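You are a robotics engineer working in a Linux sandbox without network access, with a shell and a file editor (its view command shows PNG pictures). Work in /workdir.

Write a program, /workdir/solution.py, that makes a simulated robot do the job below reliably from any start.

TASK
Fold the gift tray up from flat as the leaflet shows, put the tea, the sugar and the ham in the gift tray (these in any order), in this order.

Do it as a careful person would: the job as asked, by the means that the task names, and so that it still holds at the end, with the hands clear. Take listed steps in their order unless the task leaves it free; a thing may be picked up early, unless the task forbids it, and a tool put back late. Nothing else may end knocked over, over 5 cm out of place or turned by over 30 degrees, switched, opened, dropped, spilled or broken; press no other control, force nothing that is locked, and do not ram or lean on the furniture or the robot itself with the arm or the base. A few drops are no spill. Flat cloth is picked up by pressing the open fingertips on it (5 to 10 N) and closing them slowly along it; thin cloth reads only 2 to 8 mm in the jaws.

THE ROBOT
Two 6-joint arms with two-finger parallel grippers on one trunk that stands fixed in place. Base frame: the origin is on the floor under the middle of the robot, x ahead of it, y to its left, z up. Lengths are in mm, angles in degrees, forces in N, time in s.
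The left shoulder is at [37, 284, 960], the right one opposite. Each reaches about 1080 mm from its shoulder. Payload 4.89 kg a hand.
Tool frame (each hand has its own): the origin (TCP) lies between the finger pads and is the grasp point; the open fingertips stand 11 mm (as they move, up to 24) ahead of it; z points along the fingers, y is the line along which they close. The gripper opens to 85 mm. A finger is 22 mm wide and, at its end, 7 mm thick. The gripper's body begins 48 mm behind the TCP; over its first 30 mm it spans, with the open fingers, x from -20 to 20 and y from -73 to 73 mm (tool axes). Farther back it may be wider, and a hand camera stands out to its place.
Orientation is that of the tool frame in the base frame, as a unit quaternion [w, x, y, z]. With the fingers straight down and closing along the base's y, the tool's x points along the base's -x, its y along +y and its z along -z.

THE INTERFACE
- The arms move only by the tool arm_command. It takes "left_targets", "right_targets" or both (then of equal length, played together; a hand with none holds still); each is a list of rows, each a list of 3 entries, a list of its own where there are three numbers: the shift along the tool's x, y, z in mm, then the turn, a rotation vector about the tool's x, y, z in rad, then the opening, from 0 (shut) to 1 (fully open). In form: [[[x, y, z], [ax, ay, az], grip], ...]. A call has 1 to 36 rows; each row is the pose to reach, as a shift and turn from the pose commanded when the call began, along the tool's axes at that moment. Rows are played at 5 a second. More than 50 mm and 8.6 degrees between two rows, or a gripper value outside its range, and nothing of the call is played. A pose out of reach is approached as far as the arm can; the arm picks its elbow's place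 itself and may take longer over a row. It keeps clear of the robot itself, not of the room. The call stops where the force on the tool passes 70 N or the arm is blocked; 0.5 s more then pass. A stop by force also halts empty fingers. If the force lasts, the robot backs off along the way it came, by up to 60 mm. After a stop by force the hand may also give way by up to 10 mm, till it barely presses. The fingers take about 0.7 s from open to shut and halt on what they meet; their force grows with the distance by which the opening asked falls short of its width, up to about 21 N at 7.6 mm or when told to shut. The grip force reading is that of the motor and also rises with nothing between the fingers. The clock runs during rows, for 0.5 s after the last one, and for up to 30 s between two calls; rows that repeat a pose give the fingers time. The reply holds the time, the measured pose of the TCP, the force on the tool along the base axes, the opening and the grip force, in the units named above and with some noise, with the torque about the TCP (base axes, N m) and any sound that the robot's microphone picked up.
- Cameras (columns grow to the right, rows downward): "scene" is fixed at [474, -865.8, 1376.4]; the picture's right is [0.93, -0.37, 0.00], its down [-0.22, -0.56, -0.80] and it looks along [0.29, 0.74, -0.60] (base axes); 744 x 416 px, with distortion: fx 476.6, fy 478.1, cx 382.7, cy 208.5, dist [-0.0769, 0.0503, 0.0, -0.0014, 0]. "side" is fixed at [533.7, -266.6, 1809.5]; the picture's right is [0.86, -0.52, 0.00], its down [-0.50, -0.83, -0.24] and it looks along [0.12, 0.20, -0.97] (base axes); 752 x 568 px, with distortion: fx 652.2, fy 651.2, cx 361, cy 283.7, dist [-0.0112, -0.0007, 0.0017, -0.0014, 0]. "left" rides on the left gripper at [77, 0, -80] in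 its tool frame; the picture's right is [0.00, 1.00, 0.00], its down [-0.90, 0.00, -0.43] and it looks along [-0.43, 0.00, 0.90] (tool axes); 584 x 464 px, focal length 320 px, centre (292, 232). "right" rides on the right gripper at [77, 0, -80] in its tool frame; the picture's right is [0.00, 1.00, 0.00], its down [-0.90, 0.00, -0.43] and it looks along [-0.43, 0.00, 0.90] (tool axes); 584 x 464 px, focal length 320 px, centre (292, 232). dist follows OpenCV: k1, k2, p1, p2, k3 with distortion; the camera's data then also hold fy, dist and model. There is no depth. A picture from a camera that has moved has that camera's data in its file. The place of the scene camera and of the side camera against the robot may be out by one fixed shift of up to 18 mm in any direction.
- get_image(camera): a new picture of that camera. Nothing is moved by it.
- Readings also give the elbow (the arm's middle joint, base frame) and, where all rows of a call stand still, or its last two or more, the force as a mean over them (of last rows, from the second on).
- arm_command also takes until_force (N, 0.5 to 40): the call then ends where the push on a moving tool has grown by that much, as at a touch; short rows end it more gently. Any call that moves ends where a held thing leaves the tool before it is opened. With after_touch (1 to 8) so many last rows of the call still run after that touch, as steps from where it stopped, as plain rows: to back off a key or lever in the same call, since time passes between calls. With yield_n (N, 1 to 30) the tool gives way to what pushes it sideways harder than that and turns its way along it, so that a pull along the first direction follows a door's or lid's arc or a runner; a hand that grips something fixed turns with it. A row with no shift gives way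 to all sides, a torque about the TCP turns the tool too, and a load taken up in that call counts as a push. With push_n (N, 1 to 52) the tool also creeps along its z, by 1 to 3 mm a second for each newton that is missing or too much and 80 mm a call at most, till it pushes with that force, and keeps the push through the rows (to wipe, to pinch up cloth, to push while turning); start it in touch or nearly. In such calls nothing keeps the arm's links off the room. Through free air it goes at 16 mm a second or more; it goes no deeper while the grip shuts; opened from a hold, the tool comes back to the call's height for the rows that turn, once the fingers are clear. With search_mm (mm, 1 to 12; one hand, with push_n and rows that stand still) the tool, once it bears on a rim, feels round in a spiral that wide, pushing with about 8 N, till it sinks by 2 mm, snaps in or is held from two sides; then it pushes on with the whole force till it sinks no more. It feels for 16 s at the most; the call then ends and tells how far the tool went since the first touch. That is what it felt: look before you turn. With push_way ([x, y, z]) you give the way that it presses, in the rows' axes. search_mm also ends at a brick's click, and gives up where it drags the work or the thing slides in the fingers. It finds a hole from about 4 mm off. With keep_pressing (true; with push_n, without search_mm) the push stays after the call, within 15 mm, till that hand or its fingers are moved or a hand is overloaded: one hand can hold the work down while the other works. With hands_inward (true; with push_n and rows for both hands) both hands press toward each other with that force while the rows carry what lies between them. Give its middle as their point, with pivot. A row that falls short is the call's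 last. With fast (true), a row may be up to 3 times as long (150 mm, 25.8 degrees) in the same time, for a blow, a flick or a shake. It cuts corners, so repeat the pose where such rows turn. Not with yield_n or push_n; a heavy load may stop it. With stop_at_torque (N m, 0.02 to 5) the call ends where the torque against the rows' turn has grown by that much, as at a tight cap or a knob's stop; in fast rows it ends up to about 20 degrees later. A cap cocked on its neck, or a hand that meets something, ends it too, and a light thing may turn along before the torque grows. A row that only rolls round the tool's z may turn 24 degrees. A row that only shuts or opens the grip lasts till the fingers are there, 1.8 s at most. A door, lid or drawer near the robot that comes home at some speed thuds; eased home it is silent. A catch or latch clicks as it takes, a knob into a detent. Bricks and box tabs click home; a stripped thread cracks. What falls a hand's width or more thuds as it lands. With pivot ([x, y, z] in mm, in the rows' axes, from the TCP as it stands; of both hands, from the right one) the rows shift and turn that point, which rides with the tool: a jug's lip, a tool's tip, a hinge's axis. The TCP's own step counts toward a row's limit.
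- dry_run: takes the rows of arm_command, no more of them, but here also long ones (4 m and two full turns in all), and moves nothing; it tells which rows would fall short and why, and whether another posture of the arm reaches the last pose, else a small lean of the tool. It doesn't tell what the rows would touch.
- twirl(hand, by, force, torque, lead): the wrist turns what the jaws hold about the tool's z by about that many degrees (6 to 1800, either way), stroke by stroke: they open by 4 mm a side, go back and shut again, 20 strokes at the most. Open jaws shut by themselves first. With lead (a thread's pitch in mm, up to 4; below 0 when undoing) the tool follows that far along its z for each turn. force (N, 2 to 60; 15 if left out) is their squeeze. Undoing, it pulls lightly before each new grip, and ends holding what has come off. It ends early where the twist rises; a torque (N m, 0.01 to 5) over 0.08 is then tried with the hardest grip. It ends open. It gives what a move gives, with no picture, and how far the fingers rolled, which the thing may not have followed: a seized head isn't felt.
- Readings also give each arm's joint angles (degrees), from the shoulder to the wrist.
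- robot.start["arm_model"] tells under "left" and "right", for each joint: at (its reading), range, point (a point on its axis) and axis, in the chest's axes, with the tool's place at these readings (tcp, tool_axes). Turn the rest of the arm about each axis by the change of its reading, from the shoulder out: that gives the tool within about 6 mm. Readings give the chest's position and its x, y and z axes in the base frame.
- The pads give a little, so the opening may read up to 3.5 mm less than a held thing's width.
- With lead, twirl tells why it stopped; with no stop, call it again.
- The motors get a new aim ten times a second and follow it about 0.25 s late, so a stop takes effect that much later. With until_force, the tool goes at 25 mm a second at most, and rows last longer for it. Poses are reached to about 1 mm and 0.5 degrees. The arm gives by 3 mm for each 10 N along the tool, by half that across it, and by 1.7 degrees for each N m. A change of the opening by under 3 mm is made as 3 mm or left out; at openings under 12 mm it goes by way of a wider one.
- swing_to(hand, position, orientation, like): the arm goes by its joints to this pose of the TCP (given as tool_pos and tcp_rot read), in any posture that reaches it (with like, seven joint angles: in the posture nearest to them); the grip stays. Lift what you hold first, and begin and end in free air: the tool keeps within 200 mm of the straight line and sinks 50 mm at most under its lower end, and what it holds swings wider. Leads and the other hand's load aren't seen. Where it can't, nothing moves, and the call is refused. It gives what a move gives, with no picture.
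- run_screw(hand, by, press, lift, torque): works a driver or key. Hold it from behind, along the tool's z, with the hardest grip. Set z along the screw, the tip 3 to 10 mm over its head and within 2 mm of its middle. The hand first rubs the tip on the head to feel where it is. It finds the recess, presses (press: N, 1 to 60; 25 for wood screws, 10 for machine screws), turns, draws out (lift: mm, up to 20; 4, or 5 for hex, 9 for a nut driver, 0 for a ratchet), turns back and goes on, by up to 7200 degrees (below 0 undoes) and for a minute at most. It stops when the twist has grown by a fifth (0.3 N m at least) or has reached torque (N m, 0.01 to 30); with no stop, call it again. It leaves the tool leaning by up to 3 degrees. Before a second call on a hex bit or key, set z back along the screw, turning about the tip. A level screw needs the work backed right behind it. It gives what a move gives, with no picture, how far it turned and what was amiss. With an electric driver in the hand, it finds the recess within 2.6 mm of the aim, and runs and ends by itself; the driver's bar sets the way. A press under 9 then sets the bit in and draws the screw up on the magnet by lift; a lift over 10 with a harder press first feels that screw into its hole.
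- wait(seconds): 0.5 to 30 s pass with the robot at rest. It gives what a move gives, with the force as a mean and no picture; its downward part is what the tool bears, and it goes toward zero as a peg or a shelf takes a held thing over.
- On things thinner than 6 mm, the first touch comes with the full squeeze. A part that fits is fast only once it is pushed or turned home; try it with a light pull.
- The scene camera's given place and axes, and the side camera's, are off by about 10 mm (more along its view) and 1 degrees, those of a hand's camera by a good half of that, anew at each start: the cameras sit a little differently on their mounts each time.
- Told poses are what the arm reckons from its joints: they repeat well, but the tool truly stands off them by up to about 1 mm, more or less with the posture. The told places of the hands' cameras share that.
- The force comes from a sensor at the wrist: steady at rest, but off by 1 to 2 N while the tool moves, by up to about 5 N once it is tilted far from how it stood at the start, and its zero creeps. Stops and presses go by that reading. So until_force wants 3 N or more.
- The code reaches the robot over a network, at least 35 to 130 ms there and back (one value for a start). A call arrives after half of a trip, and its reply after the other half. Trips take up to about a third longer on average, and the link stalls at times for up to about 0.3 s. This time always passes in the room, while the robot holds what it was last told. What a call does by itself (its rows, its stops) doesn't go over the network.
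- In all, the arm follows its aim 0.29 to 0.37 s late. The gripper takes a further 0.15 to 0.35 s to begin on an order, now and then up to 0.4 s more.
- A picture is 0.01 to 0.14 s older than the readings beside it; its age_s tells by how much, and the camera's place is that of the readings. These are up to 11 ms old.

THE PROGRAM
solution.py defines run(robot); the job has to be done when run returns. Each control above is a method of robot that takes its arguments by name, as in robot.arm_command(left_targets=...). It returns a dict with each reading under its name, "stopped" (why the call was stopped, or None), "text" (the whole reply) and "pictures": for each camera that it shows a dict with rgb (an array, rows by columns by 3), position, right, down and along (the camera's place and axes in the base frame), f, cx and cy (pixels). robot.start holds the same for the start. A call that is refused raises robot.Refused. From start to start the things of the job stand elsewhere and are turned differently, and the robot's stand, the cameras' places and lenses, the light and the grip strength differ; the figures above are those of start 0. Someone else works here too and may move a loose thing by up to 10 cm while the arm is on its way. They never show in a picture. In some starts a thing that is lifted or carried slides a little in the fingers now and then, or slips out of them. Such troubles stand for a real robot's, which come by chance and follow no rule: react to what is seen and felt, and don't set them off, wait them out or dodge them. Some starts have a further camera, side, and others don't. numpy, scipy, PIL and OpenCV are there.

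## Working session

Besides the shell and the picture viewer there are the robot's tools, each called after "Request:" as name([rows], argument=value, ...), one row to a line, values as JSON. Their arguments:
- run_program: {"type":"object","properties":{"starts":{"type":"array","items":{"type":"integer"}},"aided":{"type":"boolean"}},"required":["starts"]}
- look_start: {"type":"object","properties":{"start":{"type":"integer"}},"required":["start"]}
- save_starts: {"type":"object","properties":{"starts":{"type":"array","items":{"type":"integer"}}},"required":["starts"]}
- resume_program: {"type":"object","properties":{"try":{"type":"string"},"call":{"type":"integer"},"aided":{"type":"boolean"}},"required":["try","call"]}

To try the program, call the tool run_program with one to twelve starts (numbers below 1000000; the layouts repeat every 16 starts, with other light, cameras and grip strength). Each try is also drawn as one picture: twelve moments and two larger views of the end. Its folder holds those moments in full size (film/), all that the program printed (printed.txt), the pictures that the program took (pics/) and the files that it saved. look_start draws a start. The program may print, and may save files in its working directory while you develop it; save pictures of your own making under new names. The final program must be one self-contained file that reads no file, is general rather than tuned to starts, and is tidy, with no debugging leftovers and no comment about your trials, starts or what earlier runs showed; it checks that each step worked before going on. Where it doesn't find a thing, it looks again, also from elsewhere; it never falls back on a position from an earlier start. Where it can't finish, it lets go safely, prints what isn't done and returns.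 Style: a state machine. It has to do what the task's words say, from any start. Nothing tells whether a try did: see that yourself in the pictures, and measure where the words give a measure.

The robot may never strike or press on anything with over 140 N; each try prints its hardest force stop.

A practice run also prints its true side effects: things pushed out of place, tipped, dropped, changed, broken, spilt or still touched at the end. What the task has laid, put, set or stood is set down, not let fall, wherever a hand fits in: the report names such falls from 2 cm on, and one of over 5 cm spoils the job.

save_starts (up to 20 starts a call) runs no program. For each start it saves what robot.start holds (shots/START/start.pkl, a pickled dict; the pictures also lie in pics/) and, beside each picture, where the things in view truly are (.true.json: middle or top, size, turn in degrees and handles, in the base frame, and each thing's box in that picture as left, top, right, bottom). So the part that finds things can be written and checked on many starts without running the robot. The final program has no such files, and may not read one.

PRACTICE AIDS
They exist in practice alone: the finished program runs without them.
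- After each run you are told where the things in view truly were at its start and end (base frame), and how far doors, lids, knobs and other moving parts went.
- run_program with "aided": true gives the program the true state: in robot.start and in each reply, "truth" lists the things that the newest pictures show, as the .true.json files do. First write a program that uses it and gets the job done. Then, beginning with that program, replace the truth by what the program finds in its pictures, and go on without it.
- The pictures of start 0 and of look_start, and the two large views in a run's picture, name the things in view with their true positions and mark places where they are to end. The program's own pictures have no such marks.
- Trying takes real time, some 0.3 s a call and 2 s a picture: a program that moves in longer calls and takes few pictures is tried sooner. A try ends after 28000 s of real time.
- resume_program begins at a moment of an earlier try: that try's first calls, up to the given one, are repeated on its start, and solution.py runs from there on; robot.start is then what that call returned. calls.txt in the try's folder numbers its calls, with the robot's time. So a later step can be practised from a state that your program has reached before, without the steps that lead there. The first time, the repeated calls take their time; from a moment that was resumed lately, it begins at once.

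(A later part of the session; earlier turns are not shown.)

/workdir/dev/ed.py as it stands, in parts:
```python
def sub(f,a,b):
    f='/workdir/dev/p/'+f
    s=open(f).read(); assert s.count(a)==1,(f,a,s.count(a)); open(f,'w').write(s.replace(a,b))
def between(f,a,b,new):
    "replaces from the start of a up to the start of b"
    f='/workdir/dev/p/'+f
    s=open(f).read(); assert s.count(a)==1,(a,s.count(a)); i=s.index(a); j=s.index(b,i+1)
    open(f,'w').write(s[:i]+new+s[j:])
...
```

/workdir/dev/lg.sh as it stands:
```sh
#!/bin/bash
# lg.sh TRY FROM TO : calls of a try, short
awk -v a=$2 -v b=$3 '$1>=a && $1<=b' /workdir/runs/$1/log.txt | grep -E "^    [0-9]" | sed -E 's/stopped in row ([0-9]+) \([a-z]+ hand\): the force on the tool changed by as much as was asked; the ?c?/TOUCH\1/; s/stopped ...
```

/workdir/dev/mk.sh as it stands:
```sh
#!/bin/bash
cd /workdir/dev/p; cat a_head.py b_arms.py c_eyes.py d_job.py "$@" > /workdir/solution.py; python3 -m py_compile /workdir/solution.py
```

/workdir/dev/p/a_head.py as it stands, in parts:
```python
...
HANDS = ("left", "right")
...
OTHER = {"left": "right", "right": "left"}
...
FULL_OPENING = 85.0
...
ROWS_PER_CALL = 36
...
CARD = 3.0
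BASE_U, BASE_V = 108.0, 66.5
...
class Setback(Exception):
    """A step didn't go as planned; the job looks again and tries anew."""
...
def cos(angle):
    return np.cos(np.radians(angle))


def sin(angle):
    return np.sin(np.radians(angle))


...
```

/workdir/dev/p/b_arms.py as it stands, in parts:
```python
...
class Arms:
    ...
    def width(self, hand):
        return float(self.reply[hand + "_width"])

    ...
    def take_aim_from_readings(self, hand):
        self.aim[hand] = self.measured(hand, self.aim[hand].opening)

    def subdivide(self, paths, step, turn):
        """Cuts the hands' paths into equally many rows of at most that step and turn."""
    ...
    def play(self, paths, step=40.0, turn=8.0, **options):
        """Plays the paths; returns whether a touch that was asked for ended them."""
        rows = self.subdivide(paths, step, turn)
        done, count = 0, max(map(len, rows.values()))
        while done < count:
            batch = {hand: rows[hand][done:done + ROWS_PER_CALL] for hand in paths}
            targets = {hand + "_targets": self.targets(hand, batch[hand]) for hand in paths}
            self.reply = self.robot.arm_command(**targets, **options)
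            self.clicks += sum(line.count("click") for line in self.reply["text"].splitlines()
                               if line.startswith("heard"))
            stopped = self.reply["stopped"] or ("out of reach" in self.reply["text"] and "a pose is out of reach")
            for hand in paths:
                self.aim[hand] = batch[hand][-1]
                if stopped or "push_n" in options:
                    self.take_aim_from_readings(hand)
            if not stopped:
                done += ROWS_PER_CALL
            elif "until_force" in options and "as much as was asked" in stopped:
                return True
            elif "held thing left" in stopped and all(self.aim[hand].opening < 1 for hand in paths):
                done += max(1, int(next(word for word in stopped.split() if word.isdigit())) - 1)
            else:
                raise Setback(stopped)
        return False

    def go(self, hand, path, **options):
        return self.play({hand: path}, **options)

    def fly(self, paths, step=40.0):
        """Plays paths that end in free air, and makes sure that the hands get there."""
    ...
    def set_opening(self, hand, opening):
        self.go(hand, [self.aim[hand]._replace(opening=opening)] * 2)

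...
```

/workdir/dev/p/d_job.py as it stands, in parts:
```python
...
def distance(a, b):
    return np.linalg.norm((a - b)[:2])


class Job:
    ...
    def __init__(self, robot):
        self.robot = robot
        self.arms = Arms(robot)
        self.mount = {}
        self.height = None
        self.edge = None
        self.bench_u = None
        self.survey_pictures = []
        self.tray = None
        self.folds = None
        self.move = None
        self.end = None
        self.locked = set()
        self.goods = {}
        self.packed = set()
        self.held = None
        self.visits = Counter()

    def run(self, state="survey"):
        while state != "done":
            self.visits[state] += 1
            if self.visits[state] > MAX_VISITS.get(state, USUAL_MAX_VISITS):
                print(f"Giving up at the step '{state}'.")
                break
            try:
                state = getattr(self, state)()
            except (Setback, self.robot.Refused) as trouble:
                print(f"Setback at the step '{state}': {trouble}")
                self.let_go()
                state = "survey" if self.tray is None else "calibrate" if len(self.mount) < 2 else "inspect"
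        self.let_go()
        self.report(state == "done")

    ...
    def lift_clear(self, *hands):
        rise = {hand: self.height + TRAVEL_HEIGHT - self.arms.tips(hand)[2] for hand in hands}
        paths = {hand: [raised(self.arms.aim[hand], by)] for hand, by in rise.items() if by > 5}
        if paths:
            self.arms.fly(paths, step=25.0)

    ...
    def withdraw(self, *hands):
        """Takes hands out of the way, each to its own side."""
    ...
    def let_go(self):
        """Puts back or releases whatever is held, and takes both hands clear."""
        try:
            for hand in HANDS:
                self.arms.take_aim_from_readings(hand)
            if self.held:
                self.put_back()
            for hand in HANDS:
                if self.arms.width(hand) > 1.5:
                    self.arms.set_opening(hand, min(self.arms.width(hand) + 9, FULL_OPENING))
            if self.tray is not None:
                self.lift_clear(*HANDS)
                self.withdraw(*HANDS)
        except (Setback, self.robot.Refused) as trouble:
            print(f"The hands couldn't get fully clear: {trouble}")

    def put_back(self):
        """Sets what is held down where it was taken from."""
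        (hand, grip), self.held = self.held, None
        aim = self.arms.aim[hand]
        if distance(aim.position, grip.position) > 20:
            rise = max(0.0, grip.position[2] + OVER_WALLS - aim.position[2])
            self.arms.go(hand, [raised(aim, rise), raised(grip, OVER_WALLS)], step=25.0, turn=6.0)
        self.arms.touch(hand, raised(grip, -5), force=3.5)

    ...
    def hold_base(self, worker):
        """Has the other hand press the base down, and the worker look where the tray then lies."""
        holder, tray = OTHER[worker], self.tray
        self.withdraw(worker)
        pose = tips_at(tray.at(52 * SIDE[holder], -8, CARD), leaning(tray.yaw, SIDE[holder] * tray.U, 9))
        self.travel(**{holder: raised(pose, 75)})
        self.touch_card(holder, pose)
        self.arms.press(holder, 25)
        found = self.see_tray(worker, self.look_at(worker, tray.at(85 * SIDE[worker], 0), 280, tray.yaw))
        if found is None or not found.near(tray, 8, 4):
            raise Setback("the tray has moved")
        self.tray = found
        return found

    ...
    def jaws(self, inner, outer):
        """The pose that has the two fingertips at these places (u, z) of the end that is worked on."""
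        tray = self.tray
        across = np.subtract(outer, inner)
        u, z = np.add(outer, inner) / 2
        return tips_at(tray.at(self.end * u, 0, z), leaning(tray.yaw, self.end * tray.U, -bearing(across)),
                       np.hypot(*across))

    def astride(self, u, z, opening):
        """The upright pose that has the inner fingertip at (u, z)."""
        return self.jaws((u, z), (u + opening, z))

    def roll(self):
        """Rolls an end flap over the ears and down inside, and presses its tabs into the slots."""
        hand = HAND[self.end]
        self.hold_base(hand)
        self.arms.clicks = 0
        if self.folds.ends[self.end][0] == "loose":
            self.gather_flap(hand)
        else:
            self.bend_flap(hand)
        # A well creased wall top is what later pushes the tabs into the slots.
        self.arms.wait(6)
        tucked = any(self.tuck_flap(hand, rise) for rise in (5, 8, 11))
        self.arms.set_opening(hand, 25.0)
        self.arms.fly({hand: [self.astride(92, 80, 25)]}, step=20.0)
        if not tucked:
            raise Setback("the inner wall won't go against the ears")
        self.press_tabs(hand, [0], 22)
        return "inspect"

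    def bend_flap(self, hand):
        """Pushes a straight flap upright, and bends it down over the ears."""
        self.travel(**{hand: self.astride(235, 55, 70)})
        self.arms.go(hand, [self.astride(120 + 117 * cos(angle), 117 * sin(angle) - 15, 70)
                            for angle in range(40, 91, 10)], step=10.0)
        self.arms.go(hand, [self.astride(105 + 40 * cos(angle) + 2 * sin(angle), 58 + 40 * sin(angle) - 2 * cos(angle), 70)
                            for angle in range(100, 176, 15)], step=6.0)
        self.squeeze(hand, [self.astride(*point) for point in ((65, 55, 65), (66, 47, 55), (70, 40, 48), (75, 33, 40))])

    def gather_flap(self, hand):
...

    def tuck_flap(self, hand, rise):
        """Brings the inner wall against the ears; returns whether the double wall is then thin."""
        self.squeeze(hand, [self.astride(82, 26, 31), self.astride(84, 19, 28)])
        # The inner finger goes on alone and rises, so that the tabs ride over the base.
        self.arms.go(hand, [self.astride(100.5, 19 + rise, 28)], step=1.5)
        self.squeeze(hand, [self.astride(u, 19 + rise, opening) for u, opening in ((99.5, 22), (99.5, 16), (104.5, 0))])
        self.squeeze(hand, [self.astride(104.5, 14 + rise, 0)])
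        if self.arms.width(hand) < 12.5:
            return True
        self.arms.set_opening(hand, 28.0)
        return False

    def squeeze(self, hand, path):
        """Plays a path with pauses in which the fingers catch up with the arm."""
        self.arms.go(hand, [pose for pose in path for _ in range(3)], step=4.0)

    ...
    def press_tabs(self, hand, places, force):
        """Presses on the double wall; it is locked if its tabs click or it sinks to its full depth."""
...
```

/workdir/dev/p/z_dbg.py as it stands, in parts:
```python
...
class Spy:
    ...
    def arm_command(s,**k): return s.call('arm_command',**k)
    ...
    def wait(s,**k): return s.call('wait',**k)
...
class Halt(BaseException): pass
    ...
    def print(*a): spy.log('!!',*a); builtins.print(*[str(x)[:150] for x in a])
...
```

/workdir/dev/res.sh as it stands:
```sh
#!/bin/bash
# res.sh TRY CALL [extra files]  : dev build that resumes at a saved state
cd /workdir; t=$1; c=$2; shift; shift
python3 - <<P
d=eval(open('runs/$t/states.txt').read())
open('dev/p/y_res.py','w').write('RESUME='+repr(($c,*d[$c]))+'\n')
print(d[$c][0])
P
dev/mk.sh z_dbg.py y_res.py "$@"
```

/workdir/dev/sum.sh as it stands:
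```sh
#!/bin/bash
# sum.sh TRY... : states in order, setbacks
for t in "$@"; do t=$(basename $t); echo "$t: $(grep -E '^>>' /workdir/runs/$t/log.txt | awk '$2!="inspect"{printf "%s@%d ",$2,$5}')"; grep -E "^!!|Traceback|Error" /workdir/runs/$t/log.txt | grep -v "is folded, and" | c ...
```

```bash
cd /workdir/dev; cat ed.py; python3 - <<'P'
from ed import *
between(D,'        # A well creased wall top is what','    def bend_flap','''        # A well creased wall top is what later pushes the tabs into the slots.
        self.arms.wait(6)
        tucked = any(self.tuck_flap(hand, tilt) for tilt in (10, 14, 18))
        self.arms.go(hand, [self.astride(90, 10, 30)] * 3)
        self.arms.fly({hand: [self.astride(90, 80, 30)]}, step=20.0)
        if not tucked:
            raise Setback("the inner wall won't go against the ears")
        self.press_tabs(hand, [0], 22)
        return "inspect"

''')
between(D,'    def tuck_flap','    def squeeze','''    def tuck_flap(self, hand, tilt):
        """Pinches the inner wall against the ears; returns whether the double wall is then thin.

        The jaws are tilted so that the inner finger rises as it shuts: its friction then
        lifts the tabs over the base instead of jamming them on it.
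        """
        def pinch(u, z, angle):
            outer = BASE_U + CARD / 2 + 40 * sin(angle)
            return self.jaws((u, z), (outer, z + (outer - u) * sin(angle) / cos(angle)))

        self.squeeze(hand, [pinch(80, 16, tilt / 2)] + [pinch(u, 8, tilt) for u in range(80, 101, 4)]
                     + [pinch(101, 8, tilt / 2), pinch(101, 8, 0)])
        return self.arms.width(hand) < 12.5

''')
sub(D,'''        self.squeeze(hand, [self.astride(*point) for point in ((65, 55, 65), (66, 47, 55), (70, 40, 48), (75, 33, 40))])
''','''        creasing = (65, 55, 65), (66, 47, 55), (70, 40, 48), (75, 33, 40), (80, 26, 35)
        self.squeeze(hand, [self.astride(*point) for point in creasing])
''')
between(D,'            for hand in HANDS:\n                if self.arms.width(hand) > 1.5','        except (Setback, self.robot.Refused) as trouble:\n            print(f"The hands','''            # The hand that holds the tray down goes last, so that the other can't lift it.
            for hand in sorted(HANDS, key=lambda hand: hand == self.holder):
                if self.arms.width(hand) > 1.5:
                    self.arms.set_opening(hand, min(self.arms.width(hand) + 9, FULL_OPENING))
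                if self.tray is not None:
                    self.lift_clear(hand)
            if self.tray is not None:
                self.withdraw(*HANDS)
''')
sub(D,'''        self.held = None
        self.visits''','''        self.held = None
        self.holder = None
        self.visits''')
sub(D,'''        holder, tray = OTHER[worker], self.tray
''','''        self.holder = holder = OTHER[worker]
        tray = self.tray
''')
between(B,'        rows = self.subdivide(paths, step, turn)\n        done','    def go(','''        while paths:
            rows = self.subdivide(paths, step, turn)
            batch = {hand: poses[:ROWS_PER_CALL] for hand, poses in rows.items()}
            targets = {hand + "_targets": self.targets(hand, poses) for hand, poses in batch.items()}
            self.reply = self.robot.arm_command(**targets, **options)
            self.clicks += sum(line.count("click") for line in self.reply["text"].splitlines()
                               if line.startswith("heard"))
            stopped = self.reply["stopped"] or ("out of reach" in self.reply["text"] and "a pose is out of reach")
            for hand, poses in batch.items():
                self.aim[hand] = poses[-1]
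                if stopped or "push_n" in options:
                    self.take_aim_from_readings(hand)
            if not stopped:
                played = ROWS_PER_CALL
            elif "until_force" in options and "as much as was asked" in stopped:
                return True
            elif "held thing left" in stopped:
                # Card that slides off the fingers is no trouble, and a hold is checked by its width.
                played = max(1, int(next(word for word in stopped.split() if word.isdigit())) - 1)
            else:
                raise Setback(stopped)
            paths = {hand: poses[played:] for hand, poses in rows.items() if poses[played:]}
        return False

''')
P
cd ..; grep -h "held thing" runs/03[45]*/log.txt runs/028*/log.txt | cut -c1-260 | head; grep -rh "held thing" runs/034_start16/printed.txt runs/034_start20/printed.txt
```

```text
def sub(f,a,b):
    f='/workdir/dev/p/'+f
    s=open(f).read(); assert s.count(a)==1,(f,a,s.count(a)); open(f,'w').write(s.replace(a,b))
def between(f,a,b,new):
    "replaces from the start of a up to the start of b"
    f='/workdir/dev/p/'+f
    s=open(f).read(); assert s.count(a)==1,(a,s.count(a)); i=s.index(a); j=s.index(b,i+1)
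    open(f,'w').write(s[:i]+new+s[j:])
A,B,C,D,ZD='a_head.py','b_arms.py','c_eyes.py','d_job.py','z_dbg.py'
    288 t666 l2 [703.3 297.7 802. ] F[-0.3 -0.3  0.3] w44.0 stopped in row 2 (left hand): the held thing left the tool; the commanded pose is now the  w 90 89 |l e 90 90 o 90 94 86 |r e 90 90 o 90 95 85 | 692 0 741 90.0 
!! Setback at the step 'pack': stopped in row 2 (left hand): the held thing left the tool; the commanded pose is now the measured one
    350 t771 r16 [ 727.6 -187.8  834.8] F[ 0.4 -0.4  0.2] w54.7 stopped in row 16 (right hand): the held thing left the tool; the commanded pose is now th w 90 89 |l e 90 90 o 90 94 86 |r e 90 90 o 90 95 85 | 692 0 741 90.0 
!! Setback at the step 'pack': stopped in row 16 (right hand): the held thing left the tool; the commanded pose is now the measured one
    298 t647 l24 [700.7 180.5 794.8] F[-3.7 14.7  5. ] w22.4 stopped in row 24 (left hand): the held thing left the tool; the commanded pose is now the stops so far: 1, the hardest at 70 N w 88 88 |l e 90 89 o 45 1 1 |r e 74 73 o 13 145 -23 | 699 51 741 90.0 
    301 t650 l4 [698.6 159.1 821.9] F[-0.7  0.1  0.3] w25.3 stopped in row 3 (left hand): the held thing left the tool; the commanded pose is now the  stops so far: 1, the hardest at 70 N w 89 90 |l e 90 89 o 44 1 1 |r e 84 84 o 21 100 6 | 700 36 741 91.0 
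!! Setback at the step 'roll': stopped in row 3 (left hand): the held thing left the tool; the commanded pose is now the measured one
    250 t574 l9 [703.1   5.9 993.5] F[ 0.2 -0.4 -0.6] w0.4 r9 [ 555.6 -337.5  957.2] F[-0.1 -0.1  0.5] w0.0 stopped in row 1 (left hand): the held thing left the tool; the commanded pose is now the  w 90 90 |l e 88 89 o 48 58 25 |r e 88 88 o 46 1 1 | 711 -17 7
    282 t657 l13 [689.7 109.3 789. ] F[ 1.7 -4.6 -6.5] w28.8 stopped in row 13 (left hand): the held thing left the tool; the commanded pose is now the w 90 91 |l e 90 90 o 90 27 129 |r e 88 88 o 45 1 1 | 691 13 750 -90.0 4
!! Setback at the step 'roll': stopped in row 13 (left hand): the held thing left the tool; the commanded pose is now the measured one
Setback at the step 'pack': stopped in row 2 (left hand): the held thing left the tool; the commanded pose is now the measured one
Setback at the step 'pack': stopped in row 16 (right hand): the held thing left the tool; the commanded pose is now the measured one
```

```bash
cd /workdir/dev; python3 - <<'P'
from ed import *
sub(D,'''        aim = self.arms.aim[hand]
        if distance(aim.position, grip.position) > 20:''','''        aim = self.arms.aim[hand]
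        if self.arms.width(hand) < grip.opening + 1.5:
            return
        if distance(aim.position, grip.position) > 20:''')
P
cd ..; echo "STOP_AT='pack'" > dev/p/x_stop.py; dev/res.sh 034_start20 236 x_stop.py
```

```text
roll
```

Request:
resume_program(try="034_start20", call=236, aided=true)

```text
start 20: the program ran to its end; ended at 659 s after 55 calls; force stops 0; side effects: none; picture: runs/038_start20/film.png
truly, at the start (base frame, mm): gift tray middle [665.0, -2.0, 741.0], turned 91.0 degrees; tea middle [719.0, 278.0, 750.0], turned -90.0 degrees; gift tray inside top [661.0, -2.0, 743.0], turned 91.0 degrees; sugar middle [486.0, -193.0, 750.0], turned 22.0 degrees; ham middle [564.0, -348.0, 751.0], turned -120.0 degrees; gift tray right back ear middle [570.0, 131.0, 741.0], turned to 0.0 degrees (shut 90.0, open 0.0); gift tray right outer wall middle [663.0, 134.0, 741.0], turned to 0.0 degrees (shut 90.0, open 0.0); gift tray right wall top middle [663.0, 165.0, 741.0], turned to 0.0 degrees (shut 90.0, open 0.0); gift tray right inner wall middle [662.0, 195.0, 741.0], turned to 0.0 degrees (shut 90.0, open 0.0); gift tray left inner wall middle [667.0, -199.0, 741.0], turned to 0.0 degrees (shut 90.0, open 0.0); gift tray left back ear middle [574.0, -138.0, 741.0], turned to 0.0 degrees (shut 90.0, open 0.0); gift tray back wall middle [570.0, -3.0, 741.0], turned to 0.0 degrees (shut 90.0, open 0.0); gift tray left wall top middle [667.0, -169.0, 741.0], turned to 0.0 degrees (shut 90.0, open 0.0); gift tray right front ear middle [756.0, 134.0, 741.0], turned to 0.0 degrees (shut 90.0, open 0.0); gift tray left outer wall middle [666.0, -138.0, 741.0], turned to 0.0 degrees (shut 90.0, open 0.0); gift tray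 front wall middle [759.0, -1.0, 741.0], turned to 0.0 degrees (shut 90.0, open 0.0)
truly, at the end (base frame, mm): gift tray middle [543.0, 0.0, 741.0], turned -90.0 degrees; tea middle [719.0, 278.0, 750.0], turned -90.0 degrees; gift tray inside top [547.0, 0.0, 743.0], turned -90.0 degrees; sugar middle [692.0, -315.0, 750.0], turned 22.0 degrees; ham middle [564.0, -348.0, 751.0], turned -120.0 degrees; gift tray left wall top middle [543.0, 105.0, 796.0], turned to 94.8 degrees (shut 90.0, open 0.0); gift tray right wall top middle [543.0, -105.0, 796.0], turned to 94.5 degrees (shut 90.0, open 0.0); gift tray back wall middle [610.0, 0.0, 769.0], turned to 89.4 degrees (shut 90.0, open 0.0); gift tray front wall middle [476.0, 0.0, 769.0], turned to 90.0 degrees (shut 90.0, open 0.0); gift tray left inner wall middle [543.0, 101.0, 769.0], turned to 84.5 degrees (shut 90.0, open 0.0); gift tray right inner wall middle [543.0, -101.0, 769.0], turned to 84.8 degrees (shut 90.0, open 0.0); gift tray left back ear middle [580.0, 105.0, 768.0], turned to 89.6 degrees (shut 90.0, open 0.0); gift tray left outer wall middle [543.0, 109.0, 769.0], turned to 89.5 degrees (shut 90.0, open 0.0); gift tray right back ear middle [580.0, -105.0, 768.0], turned to 89.6 degrees (shut 90.0, open 0.0); gift tray right outer wall middle [543.0, -109.0, 769.0], turned to 89.5 degrees (shut 90.0, open 0.0); gift tray left front ear middle [506.0, 105.0, 768.0], turned to 89.6 degrees (shut 90.0, open 0.0)
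truly, parts that move: gift tray right back ear turns from 90 (shut) to 0 (open) degrees: 0 at the start, -59.4 to 154.7 on the way, 89.6 at the end; gift tray right outer wall turns from 90 (shut) to 0 (open) degrees: 0 at the start, 0 to 90.5 on the way, 89.5 at the end; gift tray right wall top turns from 90 (shut) to 0 (open) degrees: 0 at the start, 0 to 99.4 on the way, 94.5 at the end; gift tray right inner wall turns from 90 (shut) to 0 (open) degrees: 0 at the start, 0 to 105.2 on the way, 84.8 at the end; gift tray left inner wall turns from 90 (shut) to 0 (open) degrees: 0 at the start, 0 to 100.3 on the way, 84.5 at the end; gift tray left back ear turns from 90 (shut) to 0 (open) degrees: 0 at the start, -59.4 to 151.6 on the way, 89.6 at the end; gift tray back wall turns from 90 (shut) to 0 (open) degrees: 0 at the start, 0 to 155 on the way, 89.4 at the end; gift tray left wall top turns from 90 (shut) to 0 (open) degrees: 0 at the start, 0 to 98.9 on the way, 94.8 at the end
```

```bash
cd /workdir; t=$(ls runs | tail -1); dev/sum.sh $t; dev/lg.sh $t 244 262 200
```

```text
038_start20: roll@236 roll@264 pack@291 
 244 picture left
 245 t549 l7 [542.3 270.6 810.8] F[-0.2 0.2 0.3] w70.8 w 90 90 |l e 89 89 o 46 1 1 |r e 90 89 o 46 1 1 | 543 -1 741 -90.0 
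 246 t551 l1 [544.1 269.1 811.5] F[-0.4 -0.1 0. ] w70.8 w 90 90 |l e 89 89 o 46 1 1 |r e 90 89 o 46 1 1 | 543 -1 741 -90.0 
 247 t555 l18 [544.1 154.7 858.3] F[ 0.3 0.6 -0.2] w70.4 w 90 90 |l e 90 90 o 88 4 3 |r e 90 89 o 46 1 1 | 543 -1 741 -90.0 
 248 t559 l14 [544.6 99.2 820.8] F[0.4 0.6 2.4] w71.3 w 90 90 |l e 90 90 o 90 68 12 |r e 90 89 o 46 1 1 | 544 -1 741 -90.0 
 249 t563 l20 [544.5 96.5 790.6] F[ 0.3 -1.6 3.8] w35.2 w 90 90 |l e 90 90 o 89 99 43 |r e 90 89 o 46 1 1 | 544 -1 741 -90.0 
 250 t570 w 90 90 |l e 90 90 o 90 99 43 |r e 90 89 o 46 1 1 | 544 -1 741 -90.0 
 251 t578 l30 [544.5 104.5 772.8] F[-1.4 2.9 2.4] w9.2 heard: click, click w 89 90 |l e 90 90 o 90 80 100 |r e 90 89 o 46 1 1 | 544 -1 741 -90.0 
 252 t579 l3 [544.1 104.1 773.3] F[-0.2 -0.1 -0.2] w29.9 w 89 90 |l e 90 90 o 90 80 99 |r e 90 89 o 46 1 1 | 544 -1 741 -90.0 
 253 t581 l4 [544.8 104.1 843.7] F[-0.1 -0.5 -0.7] w29.9 w 89 90 |l e 90 90 o 90 80 99 |r e 90 89 o 46 1 1 | 544 -1 741 -90.0 
 254 t582 l1 [544.5 101.2 843.1] F[-0.1 -0.2 -0.2] w0.0 w 89 90 |l e 90 90 o 90 80 99 |r e 90 89 o 46 1 1 | 544 -1 741 -90.0 
 255 t585 l10 [543.9 101.2 823.3] F[ 0.2 -0.1 0.4] w0.0 f4.0 TOUCH10 w 89 90 |l e 90 90 o 90 80 99 |r e 90 89 o 46 1 1 | 544 -1 741 -90.0 
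 256 t587 l6 [544.5 100.2 821. ] F[-7. 0.7 23.7] w0.0 f22 w 89 90 |l e 90 90 o 90 95 85 |r e 90 89 o 46 1 1 | 544 -1 741 -90.0 
 257 t588 l1 [545.3 103.5 832.2] F[ 0.1 -0.4 -0.6] w0.0 w 89 90 |l e 90 90 o 90 95 85 |r e 90 89 o 46 1 1 | 544 -1 741 -90.0 
 258 t589 l1 [544.1 101.5 842.4] F[ 0.3 -0.1 -0.8] w0.0 w 89 90 |l e 90 90 o 90 95 85 |r e 90 89 o 46 1 1 | 544 -1 741 -90.0 
 259 t590 r6 [552. -54.7 887.4] F[-1. 0.7 -0.4] w0.0 w 89 90 |l e 90 90 o 90 95 85 |r e 90 89 o 46 1 1 | 544 -1 741 -90.0 
 260 t592 r1 [553.5 -54.9 898.7] F[-1.3 0.6 0. ] w0.0 w 89 90 |l e 90 90 o 90 95 85 |r e 90 89 o 46 1 1 | 544 -1 741 -90.0 
 261 t594 r8 [ 500.5 -339.8 954.3] F[-1.3 1. 0.8] w0.0 w 89 90 |l e 90 90 o 90 95 85 |r e 90 89 o 46 1 1 | 544 -1 741 -90.0 
 262 t595 l3 [544.5 101.5 898.8] F[ 0.1 0. -1. ] w0.0 w 89 90 |l e 90 90 o 90 95 85 |r e 90 89 o 46 1 1 | 544 -1 741 -90.0 
```

```bash
cd /workdir; dev/res.sh 034_start25 286 x_stop.py
```

```text
roll
```

Request:
resume_program(try="034_start25", call=286, aided=true)

```text
start 25: the program ran to its end; ended at 917 s after 172 calls; force stops 1, the hardest at 70 N; side effects: none; picture: runs/039_start25/film.png
truly, at the start (base frame, mm): gift tray middle [739.0, 50.0, 741.0], turned -50.0 degrees; tea middle [860.0, 376.0, 750.0], turned -16.0 degrees; gift tray inside top [742.0, 52.0, 743.0], turned -50.0 degrees; sugar middle [714.0, -182.0, 750.0], turned -87.0 degrees; ham middle [811.0, -196.0, 751.0], turned -54.0 degrees; gift tray left inner wall middle [611.0, 200.0, 741.0], turned to 0.0 degrees (shut 90.0, open 0.0); gift tray left wall top middle [631.0, 177.0, 741.0], turned to 0.0 degrees (shut 90.0, open 0.0); gift tray right front ear middle [756.0, -113.0, 741.0], turned to 0.0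 degrees (shut 90.0, open 0.0); gift tray left outer wall middle [651.0, 153.0, 741.0], turned to 0.0 degrees (shut 90.0, open 0.0); gift tray front wall middle [668.0, -11.0, 741.0], turned to 0.0 degrees (shut 90.0, open 0.0); gift tray left front ear middle [581.0, 92.0, 741.0], turned to 0.0 degrees (shut 90.0, open 0.0); gift tray left back ear middle [723.0, 212.0, 741.0], turned to 0.0 degrees (shut 90.0, open 0.0); gift tray right outer wall middle [827.0, -54.0, 741.0], turned to 0.0 degrees (shut 90.0, open 0.0); gift tray right wall top middle [847.0, -77.0, 741.0], turned to 0.0 degrees (shut 90.0, open 0.0); gift tray right inner wall middle [867.0, -101.0, 741.0], turned to 0.0 degrees (shut 90.0, open 0.0); gift tray back wall middle [811.0, 111.0, 741.0], turned to 0.0 degrees (shut 90.0, open 0.0)
truly, at the end (base frame, mm): gift tray middle [698.0, 58.0, 741.0], turned 90.0 degrees; tea middle [860.0, 376.0, 750.0], turned -16.0 degrees; gift tray inside top [694.0, 58.0, 743.0], turned 90.0 degrees; sugar middle [704.0, -255.0, 750.0], turned -87.0 degrees; ham middle [811.0, -196.0, 751.0], turned -54.0 degrees; gift tray left inner wall middle [698.0, -111.0, 806.0], turned to 1.3 degrees (shut 90.0, open 0.0); gift tray left wall top middle [698.0, -91.0, 783.0], turned to 1.2 degrees (shut 90.0, open 0.0); gift tray right wall top middle [699.0, 164.0, 798.0], turned to 69.9 degrees (shut 90.0, open 0.0); gift tray left back ear middle [661.0, -46.0, 768.0], turned to 90.7 degrees (shut 90.0, open 0.0); gift tray right back ear middle [661.0, 163.0, 768.0], turned to 89.6 degrees (shut 90.0, open 0.0); gift tray left outer wall middle [698.0, -69.0, 761.0], turned to 45.6 degrees (shut 90.0, open 0.0); gift tray right outer wall middle [699.0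, 167.0, 769.0], turned to 89.6 degrees (shut 90.0, open 0.0); gift tray right inner wall middle [699.0, 159.0, 772.0], turned to 106.4 degrees (shut 90.0, open 0.0); gift tray left front ear middle [735.0, -47.0, 768.0], turned to 89.4 degrees (shut 90.0, open 0.0); gift tray right front ear middle [736.0, 163.0, 768.0], turned to 89.6 degrees (shut 90.0, open 0.0); gift tray back wall middle [632.0, 58.0, 769.0], turned to 89.4 degrees (shut 90.0, open 0.0)
truly, parts that move: gift tray left inner wall turns from 90 (shut) to 0 (open) degrees: 0 at the start, 0 to 10.4 on the way, 1.3 at the end; gift tray left wall top turns from 90 (shut) to 0 (open) degrees: 0 at the start, 0 to 12.7 on the way, 1.2 at the end; gift tray right front ear turns from 90 (shut) to 0 (open) degrees: 0 at the start, -60.3 to 146.3 on the way, 89.6 at the end; gift tray left outer wall turns from 90 (shut) to 0 (open) degrees: 0 at the start, 0 to 90.5 on the way, 45.6 at the end; gift tray front wall turns from 90 (shut) to 0 (open) degrees: 0 at the start, 0 to 155.2 on the way, 89.3 at the end; gift tray left front ear turns from 90 (shut) to 0 (open) degrees: 0 at the start, -60.3 to 152.4 on the way, 89.4 at the end; gift tray left back ear turns from 90 (shut) to 0 (open) degrees: 0 at the start, -63.1 to 153.8 on the way, 90.7 at the end; gift tray right outer wall turns from 90 (shut) to 0 (open) degrees: 0 at the start, 0 to 90.5 on the way, 89.6 at the end
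Giving up at the step 'seat'.
Not done: the gift tray isn't fully folded.
Not done: the tea isn't in the gift tray.
Not done: the ham isn't in the gift tray.
Not done: the sugar isn't in the gift tray.
```

```bash
cd /workdir; t=$(ls runs | tail -1); dev/sum.sh $t; dev/lg.sh $t 292 312 200; dev/lg.sh 034_start25 62 80 260
```

```text
039_start25: roll@286 seat@312 seat@336 seat@360 seat@384 seat@408 seat@431 
!! Giving up at the step 'seat'.
!! Not done: the gift tray isn't fully folded.
!! Not done: the tea isn't in the gift tray.
!! Not done: the ham isn't in the gift tray.
!! Not done: the sugar isn't in the gift tray.
 292 picture left
 293 t622 l7 [697.6 206.4 840.7] F[ 1.5 0. -0.6] w84.0 w 89 89 |l e 91 90 o 46 1 1 |r e 91 87 o 52 58 50 | 697 58 741 90.0 
 294 t625 l11 [698.1 177. 797.4] F[ 1.5 0.2 -1. ] w84.0 f6 w 89 89 |l e 91 90 o 46 1 1 |r e 91 87 o 52 58 50 | 697 58 741 90.0 
 295 t628 l9 [698.5 143.4 798.1] F[ 2.1 2.6 -0.6] w84.5 w 89 89 |l e 91 90 o 46 1 1 |r e 91 89 o 81 58 50 | 697 58 741 90.0 
 296 t632 l20 [698.5 154.6 796.5] F[-1.1 -1.2 0.5] w40.0 w 89 89 |l e 91 90 o 46 1 1 |r e 89 89 o 84 65 70 | 697 58 741 90.0 
 297 t639 w 89 89 |l e 91 90 o 46 1 1 |r e 89 89 o 84 65 70 | 697 58 741 90.0 
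 298 t645 l31 [698.5 163.1 774.4] F[ 0.2 -1.2 1.2] w14.4 LEFT28l 89 89 |l e 91 90 o 46 1 1 |r e 90 90 o 90 70 107 | 697 59 741 90.0 
 299 t647 l4 [698.3 164.5 773.5] F[ 0.3 -2.2 3.9] w10.4 w 89 89 |l e 91 90 o 46 1 1 |r e 90 90 o 90 69 109 | 697 59 741 90.0 
 300 t648 l3 [697.9 164.9 773.2] F[-0.1 -0.3 0. ] w30.1 w 89 89 |l e 91 90 o 46 1 1 |r e 90 90 o 90 69 109 | 697 59 741 90.0 
 301 t650 l4 [698.1 164.4 842.9] F[-0.5 -0.1 -0.4] w30.1 w 89 89 |l e 91 90 o 46 1 1 |r e 90 90 o 90 69 109 | 697 59 741 90.0 
 302 t651 l1 [698.1 161.2 842.2] F[-0.6 0.1 -0.4] w0.0 w 89 89 |l e 91 90 o 46 1 1 |r e 90 90 o 90 69 109 | 697 59 741 90.0 
 303 t653 l10 [697.9 162. 823.8] F[0.1 0.5 1.7] w0.0 f4.0 TOUCH9 w 89 89 |l e 91 90 o 46 1 1 |r e 90 90 o 90 69 109 | 697 59 741 90.0 
 304 t655 l6 [697.9 161.6 823.4] F[-8.7 3.2 23.8] w0.0 f22 w 89 89 |l e 91 90 o 46 1 1 |r e 90 90 o 90 70 109 | 697 59 741 90.0 
 305 t656 l1 [698.7 162.1 832.2] F[-0.4 -0.4 -0.4] w0.0 w 89 89 |l e 91 90 o 46 1 1 |r e 90 90 o 90 69 109 | 697 59 741 90.0 
 306 t657 l1 [698.2 162. 842.8] F[-0.3 -0.4 -0.6] w0.0 w 89 89 |l e 91 90 o 46 1 1 |r e 90 90 o 90 69 109 | 697 59 741 90.0 
 307 t659 r6 [707.2 4.7 886.2] F[ 0.2 -0.4 -0.7] w0.0 w 89 89 |l e 91 90 o 46 1 1 |r e 90 90 o 90 70 109 | 697 58 741 90.0 
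 308 t660 r1 [706. 4. 898.1] F[-0.1 -0.4 -0.8] w0.0 w 89 89 |l e 91 90 o 46 1 1 |r e 90 90 o 90 70 109 | 697 58 741 90.0 
 309 t662 r9 [ 561.7 -280.3 953.2] F[ 0.6 0.3 -0.1] w0.0 w 89 89 |l e 91 90 o 46 1 1 |r e 90 90 o 90 70 109 | 697 58 741 90.0 
 310 t664 l3 [698.9 161.7 899.3] F[-0.6 -0.1 -0.7] w0.0 w 89 89 |l e 91 90 o 46 1 1 |r e 90 90 o 90 70 109 | 697 58 741 90.0 
 311 t665 l4 [716.4 59.9 990.9] F[-0.6 -0.1 0. ] w0.0 w 89 89 |l e 91 90 o 46 1 1 |r e 90 90 o 90 70 109 | 697 58 741 90.0 
 312 picture left
 62 t102 l10 [753.7 63.5 990. ] F[ 0.2 -0.2 -0.3] w0.0 w -0 -0 |l e 0 -0 o 0 -0 -0 |r e 0 0 o 0 -0 -0 | 739 50 741 -50.0 
 63 picture left
 64 t105 l10 [560.6 391.7 953.5] F[ 0.2 -0.3 -0.2] w0.0 w -0 -0 |l e 0 -0 o 0 -0 -0 |r e 0 0 o 0 -0 -0 | 739 50 741 -50.0 
 65 t108 l12 [700.3 153.6 801.7] F[ 1.2 -0.5 0.2] w0.0 r12 [776.1 -52.1 800.7] F[-0.4 -0.6 -0.2] w0.0 w -0 -0 |l e 0 -0 o 0 -0 -0 |r e 0 0 o 0 -0 -0 | 739 50 741 -50.0 
 66 t111 l13 [700.3 153.8 767.9] F[ 1.2 -0.1 0.8] w0.0 f4.0 TOUCH12 w -0 -0 |l e 0 0 o 0 -0 -0 |r e 0 -0 o -0 -0 -0 | 739 50 741 -50.0 
 67 t114 r13 [776.2 -52.4 768.1] F[-0.5 -0.2 1. ] w0.0 f4.0 TOUCH12w -0 -0 |l e 0 0 o 0 -0 -0 |r e 0 0 o 0 -0 0 | 739 50 741 -50.0 
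 68 t115 l3 [701. 153.3 767. ] F[-0.8 1.1 9.6] w0.0 r3 [776.2 -52. 767.2] F[-3.6 -4.5 11.5] w0.0 f12 w 0 0 |l e 0 0 o 0 -0 0 |r e 0 0 o 0 -0 0 | 739 50 741 -50.0 
 69 picture left
 70 picture right
 71 t118 l17 [645.4 163.5 768.4] F[ 1.1 -0.1 -0.7] w0.0 r17 [697. -46.5 768.7] F[-0.8 -0.3 0.2] w0.0 f12 FORCE10l70 w 0 0 |l e 0 0 o 0 0 0 |r e 0 0 o 0 -0 -0 | 679 56 741 -54.0 
 72 t120 l6 [645.5 163.9 897.7] F[ 1.2 0. -0.6] w0.0 r6 [696.9 -46.3 897.6] F[-0.4 -0.5 -0.5] w0.0 w 0 0 |l e 0 0 o 0 0 0 |r e 0 0 o 0 -0 -0 | 680 56 741 -54.0 
 73 t122 l8 [560.5 391.5 952.5] F[ 0.3 0.1 -0.1] w0.0 r8 [ 561.8 -289.2 951.8] F[0.7 0.5 0.4] w0.0 w 0 0 |l e 0 0 o 0 0 0 |r e 0 0 o 0 -0 -0 | 680 56 741 -54.0 
 74 t123 l1 [562.7 391.3 953.7] F[0.8 0. 0. ] w0.0 r1 [ 561.8 -288.6 954.2] F[0.2 0.4 0. ] w0.0 w 0 0 |l e 0 0 o 0 0 0 |r e 0 0 o 0 -0 -0 | 680 56 741 -54.0 
 75 t126 l10 [754. 61.9 989.2] F[ 0.7 -0.2 0. ] w0.0 w 0 0 |l e 0 0 o 0 0 0 |r e 0 0 o 0 -0 -0 | 680 56 741 -54.0 
 76 picture left
 77 t127 l2 [694.9 67.3 989.3] F[0.2 0. 0.2] w0.0 w 0 0 |l e 0 0 o 0 0 0 |r e 0 0 o 0 -0 -0 | 680 56 741 -54.0 
 78 picture left
 79 t130 l9 [562.1 398.1 953.4] F[ 0.3 -0.3 -0.2] w0.0 w 0 0 |l e 0 0 o 0 0 0 |r e 0 0 o 0 -0 -0 | 680 56 741 -54.0 
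 80 t133 l11 [645.4 162. 801.1] F[1.9 0. 0.1] w0.0 r11 [712.2 -46.2 801.6] F[-0.4 -0.2 0.1] w0.0 w 0 0 |l e 0 0 o 0 0 0 |r e 0 0 o 0 -0 -0 | 680 56 741 -54.0 
```

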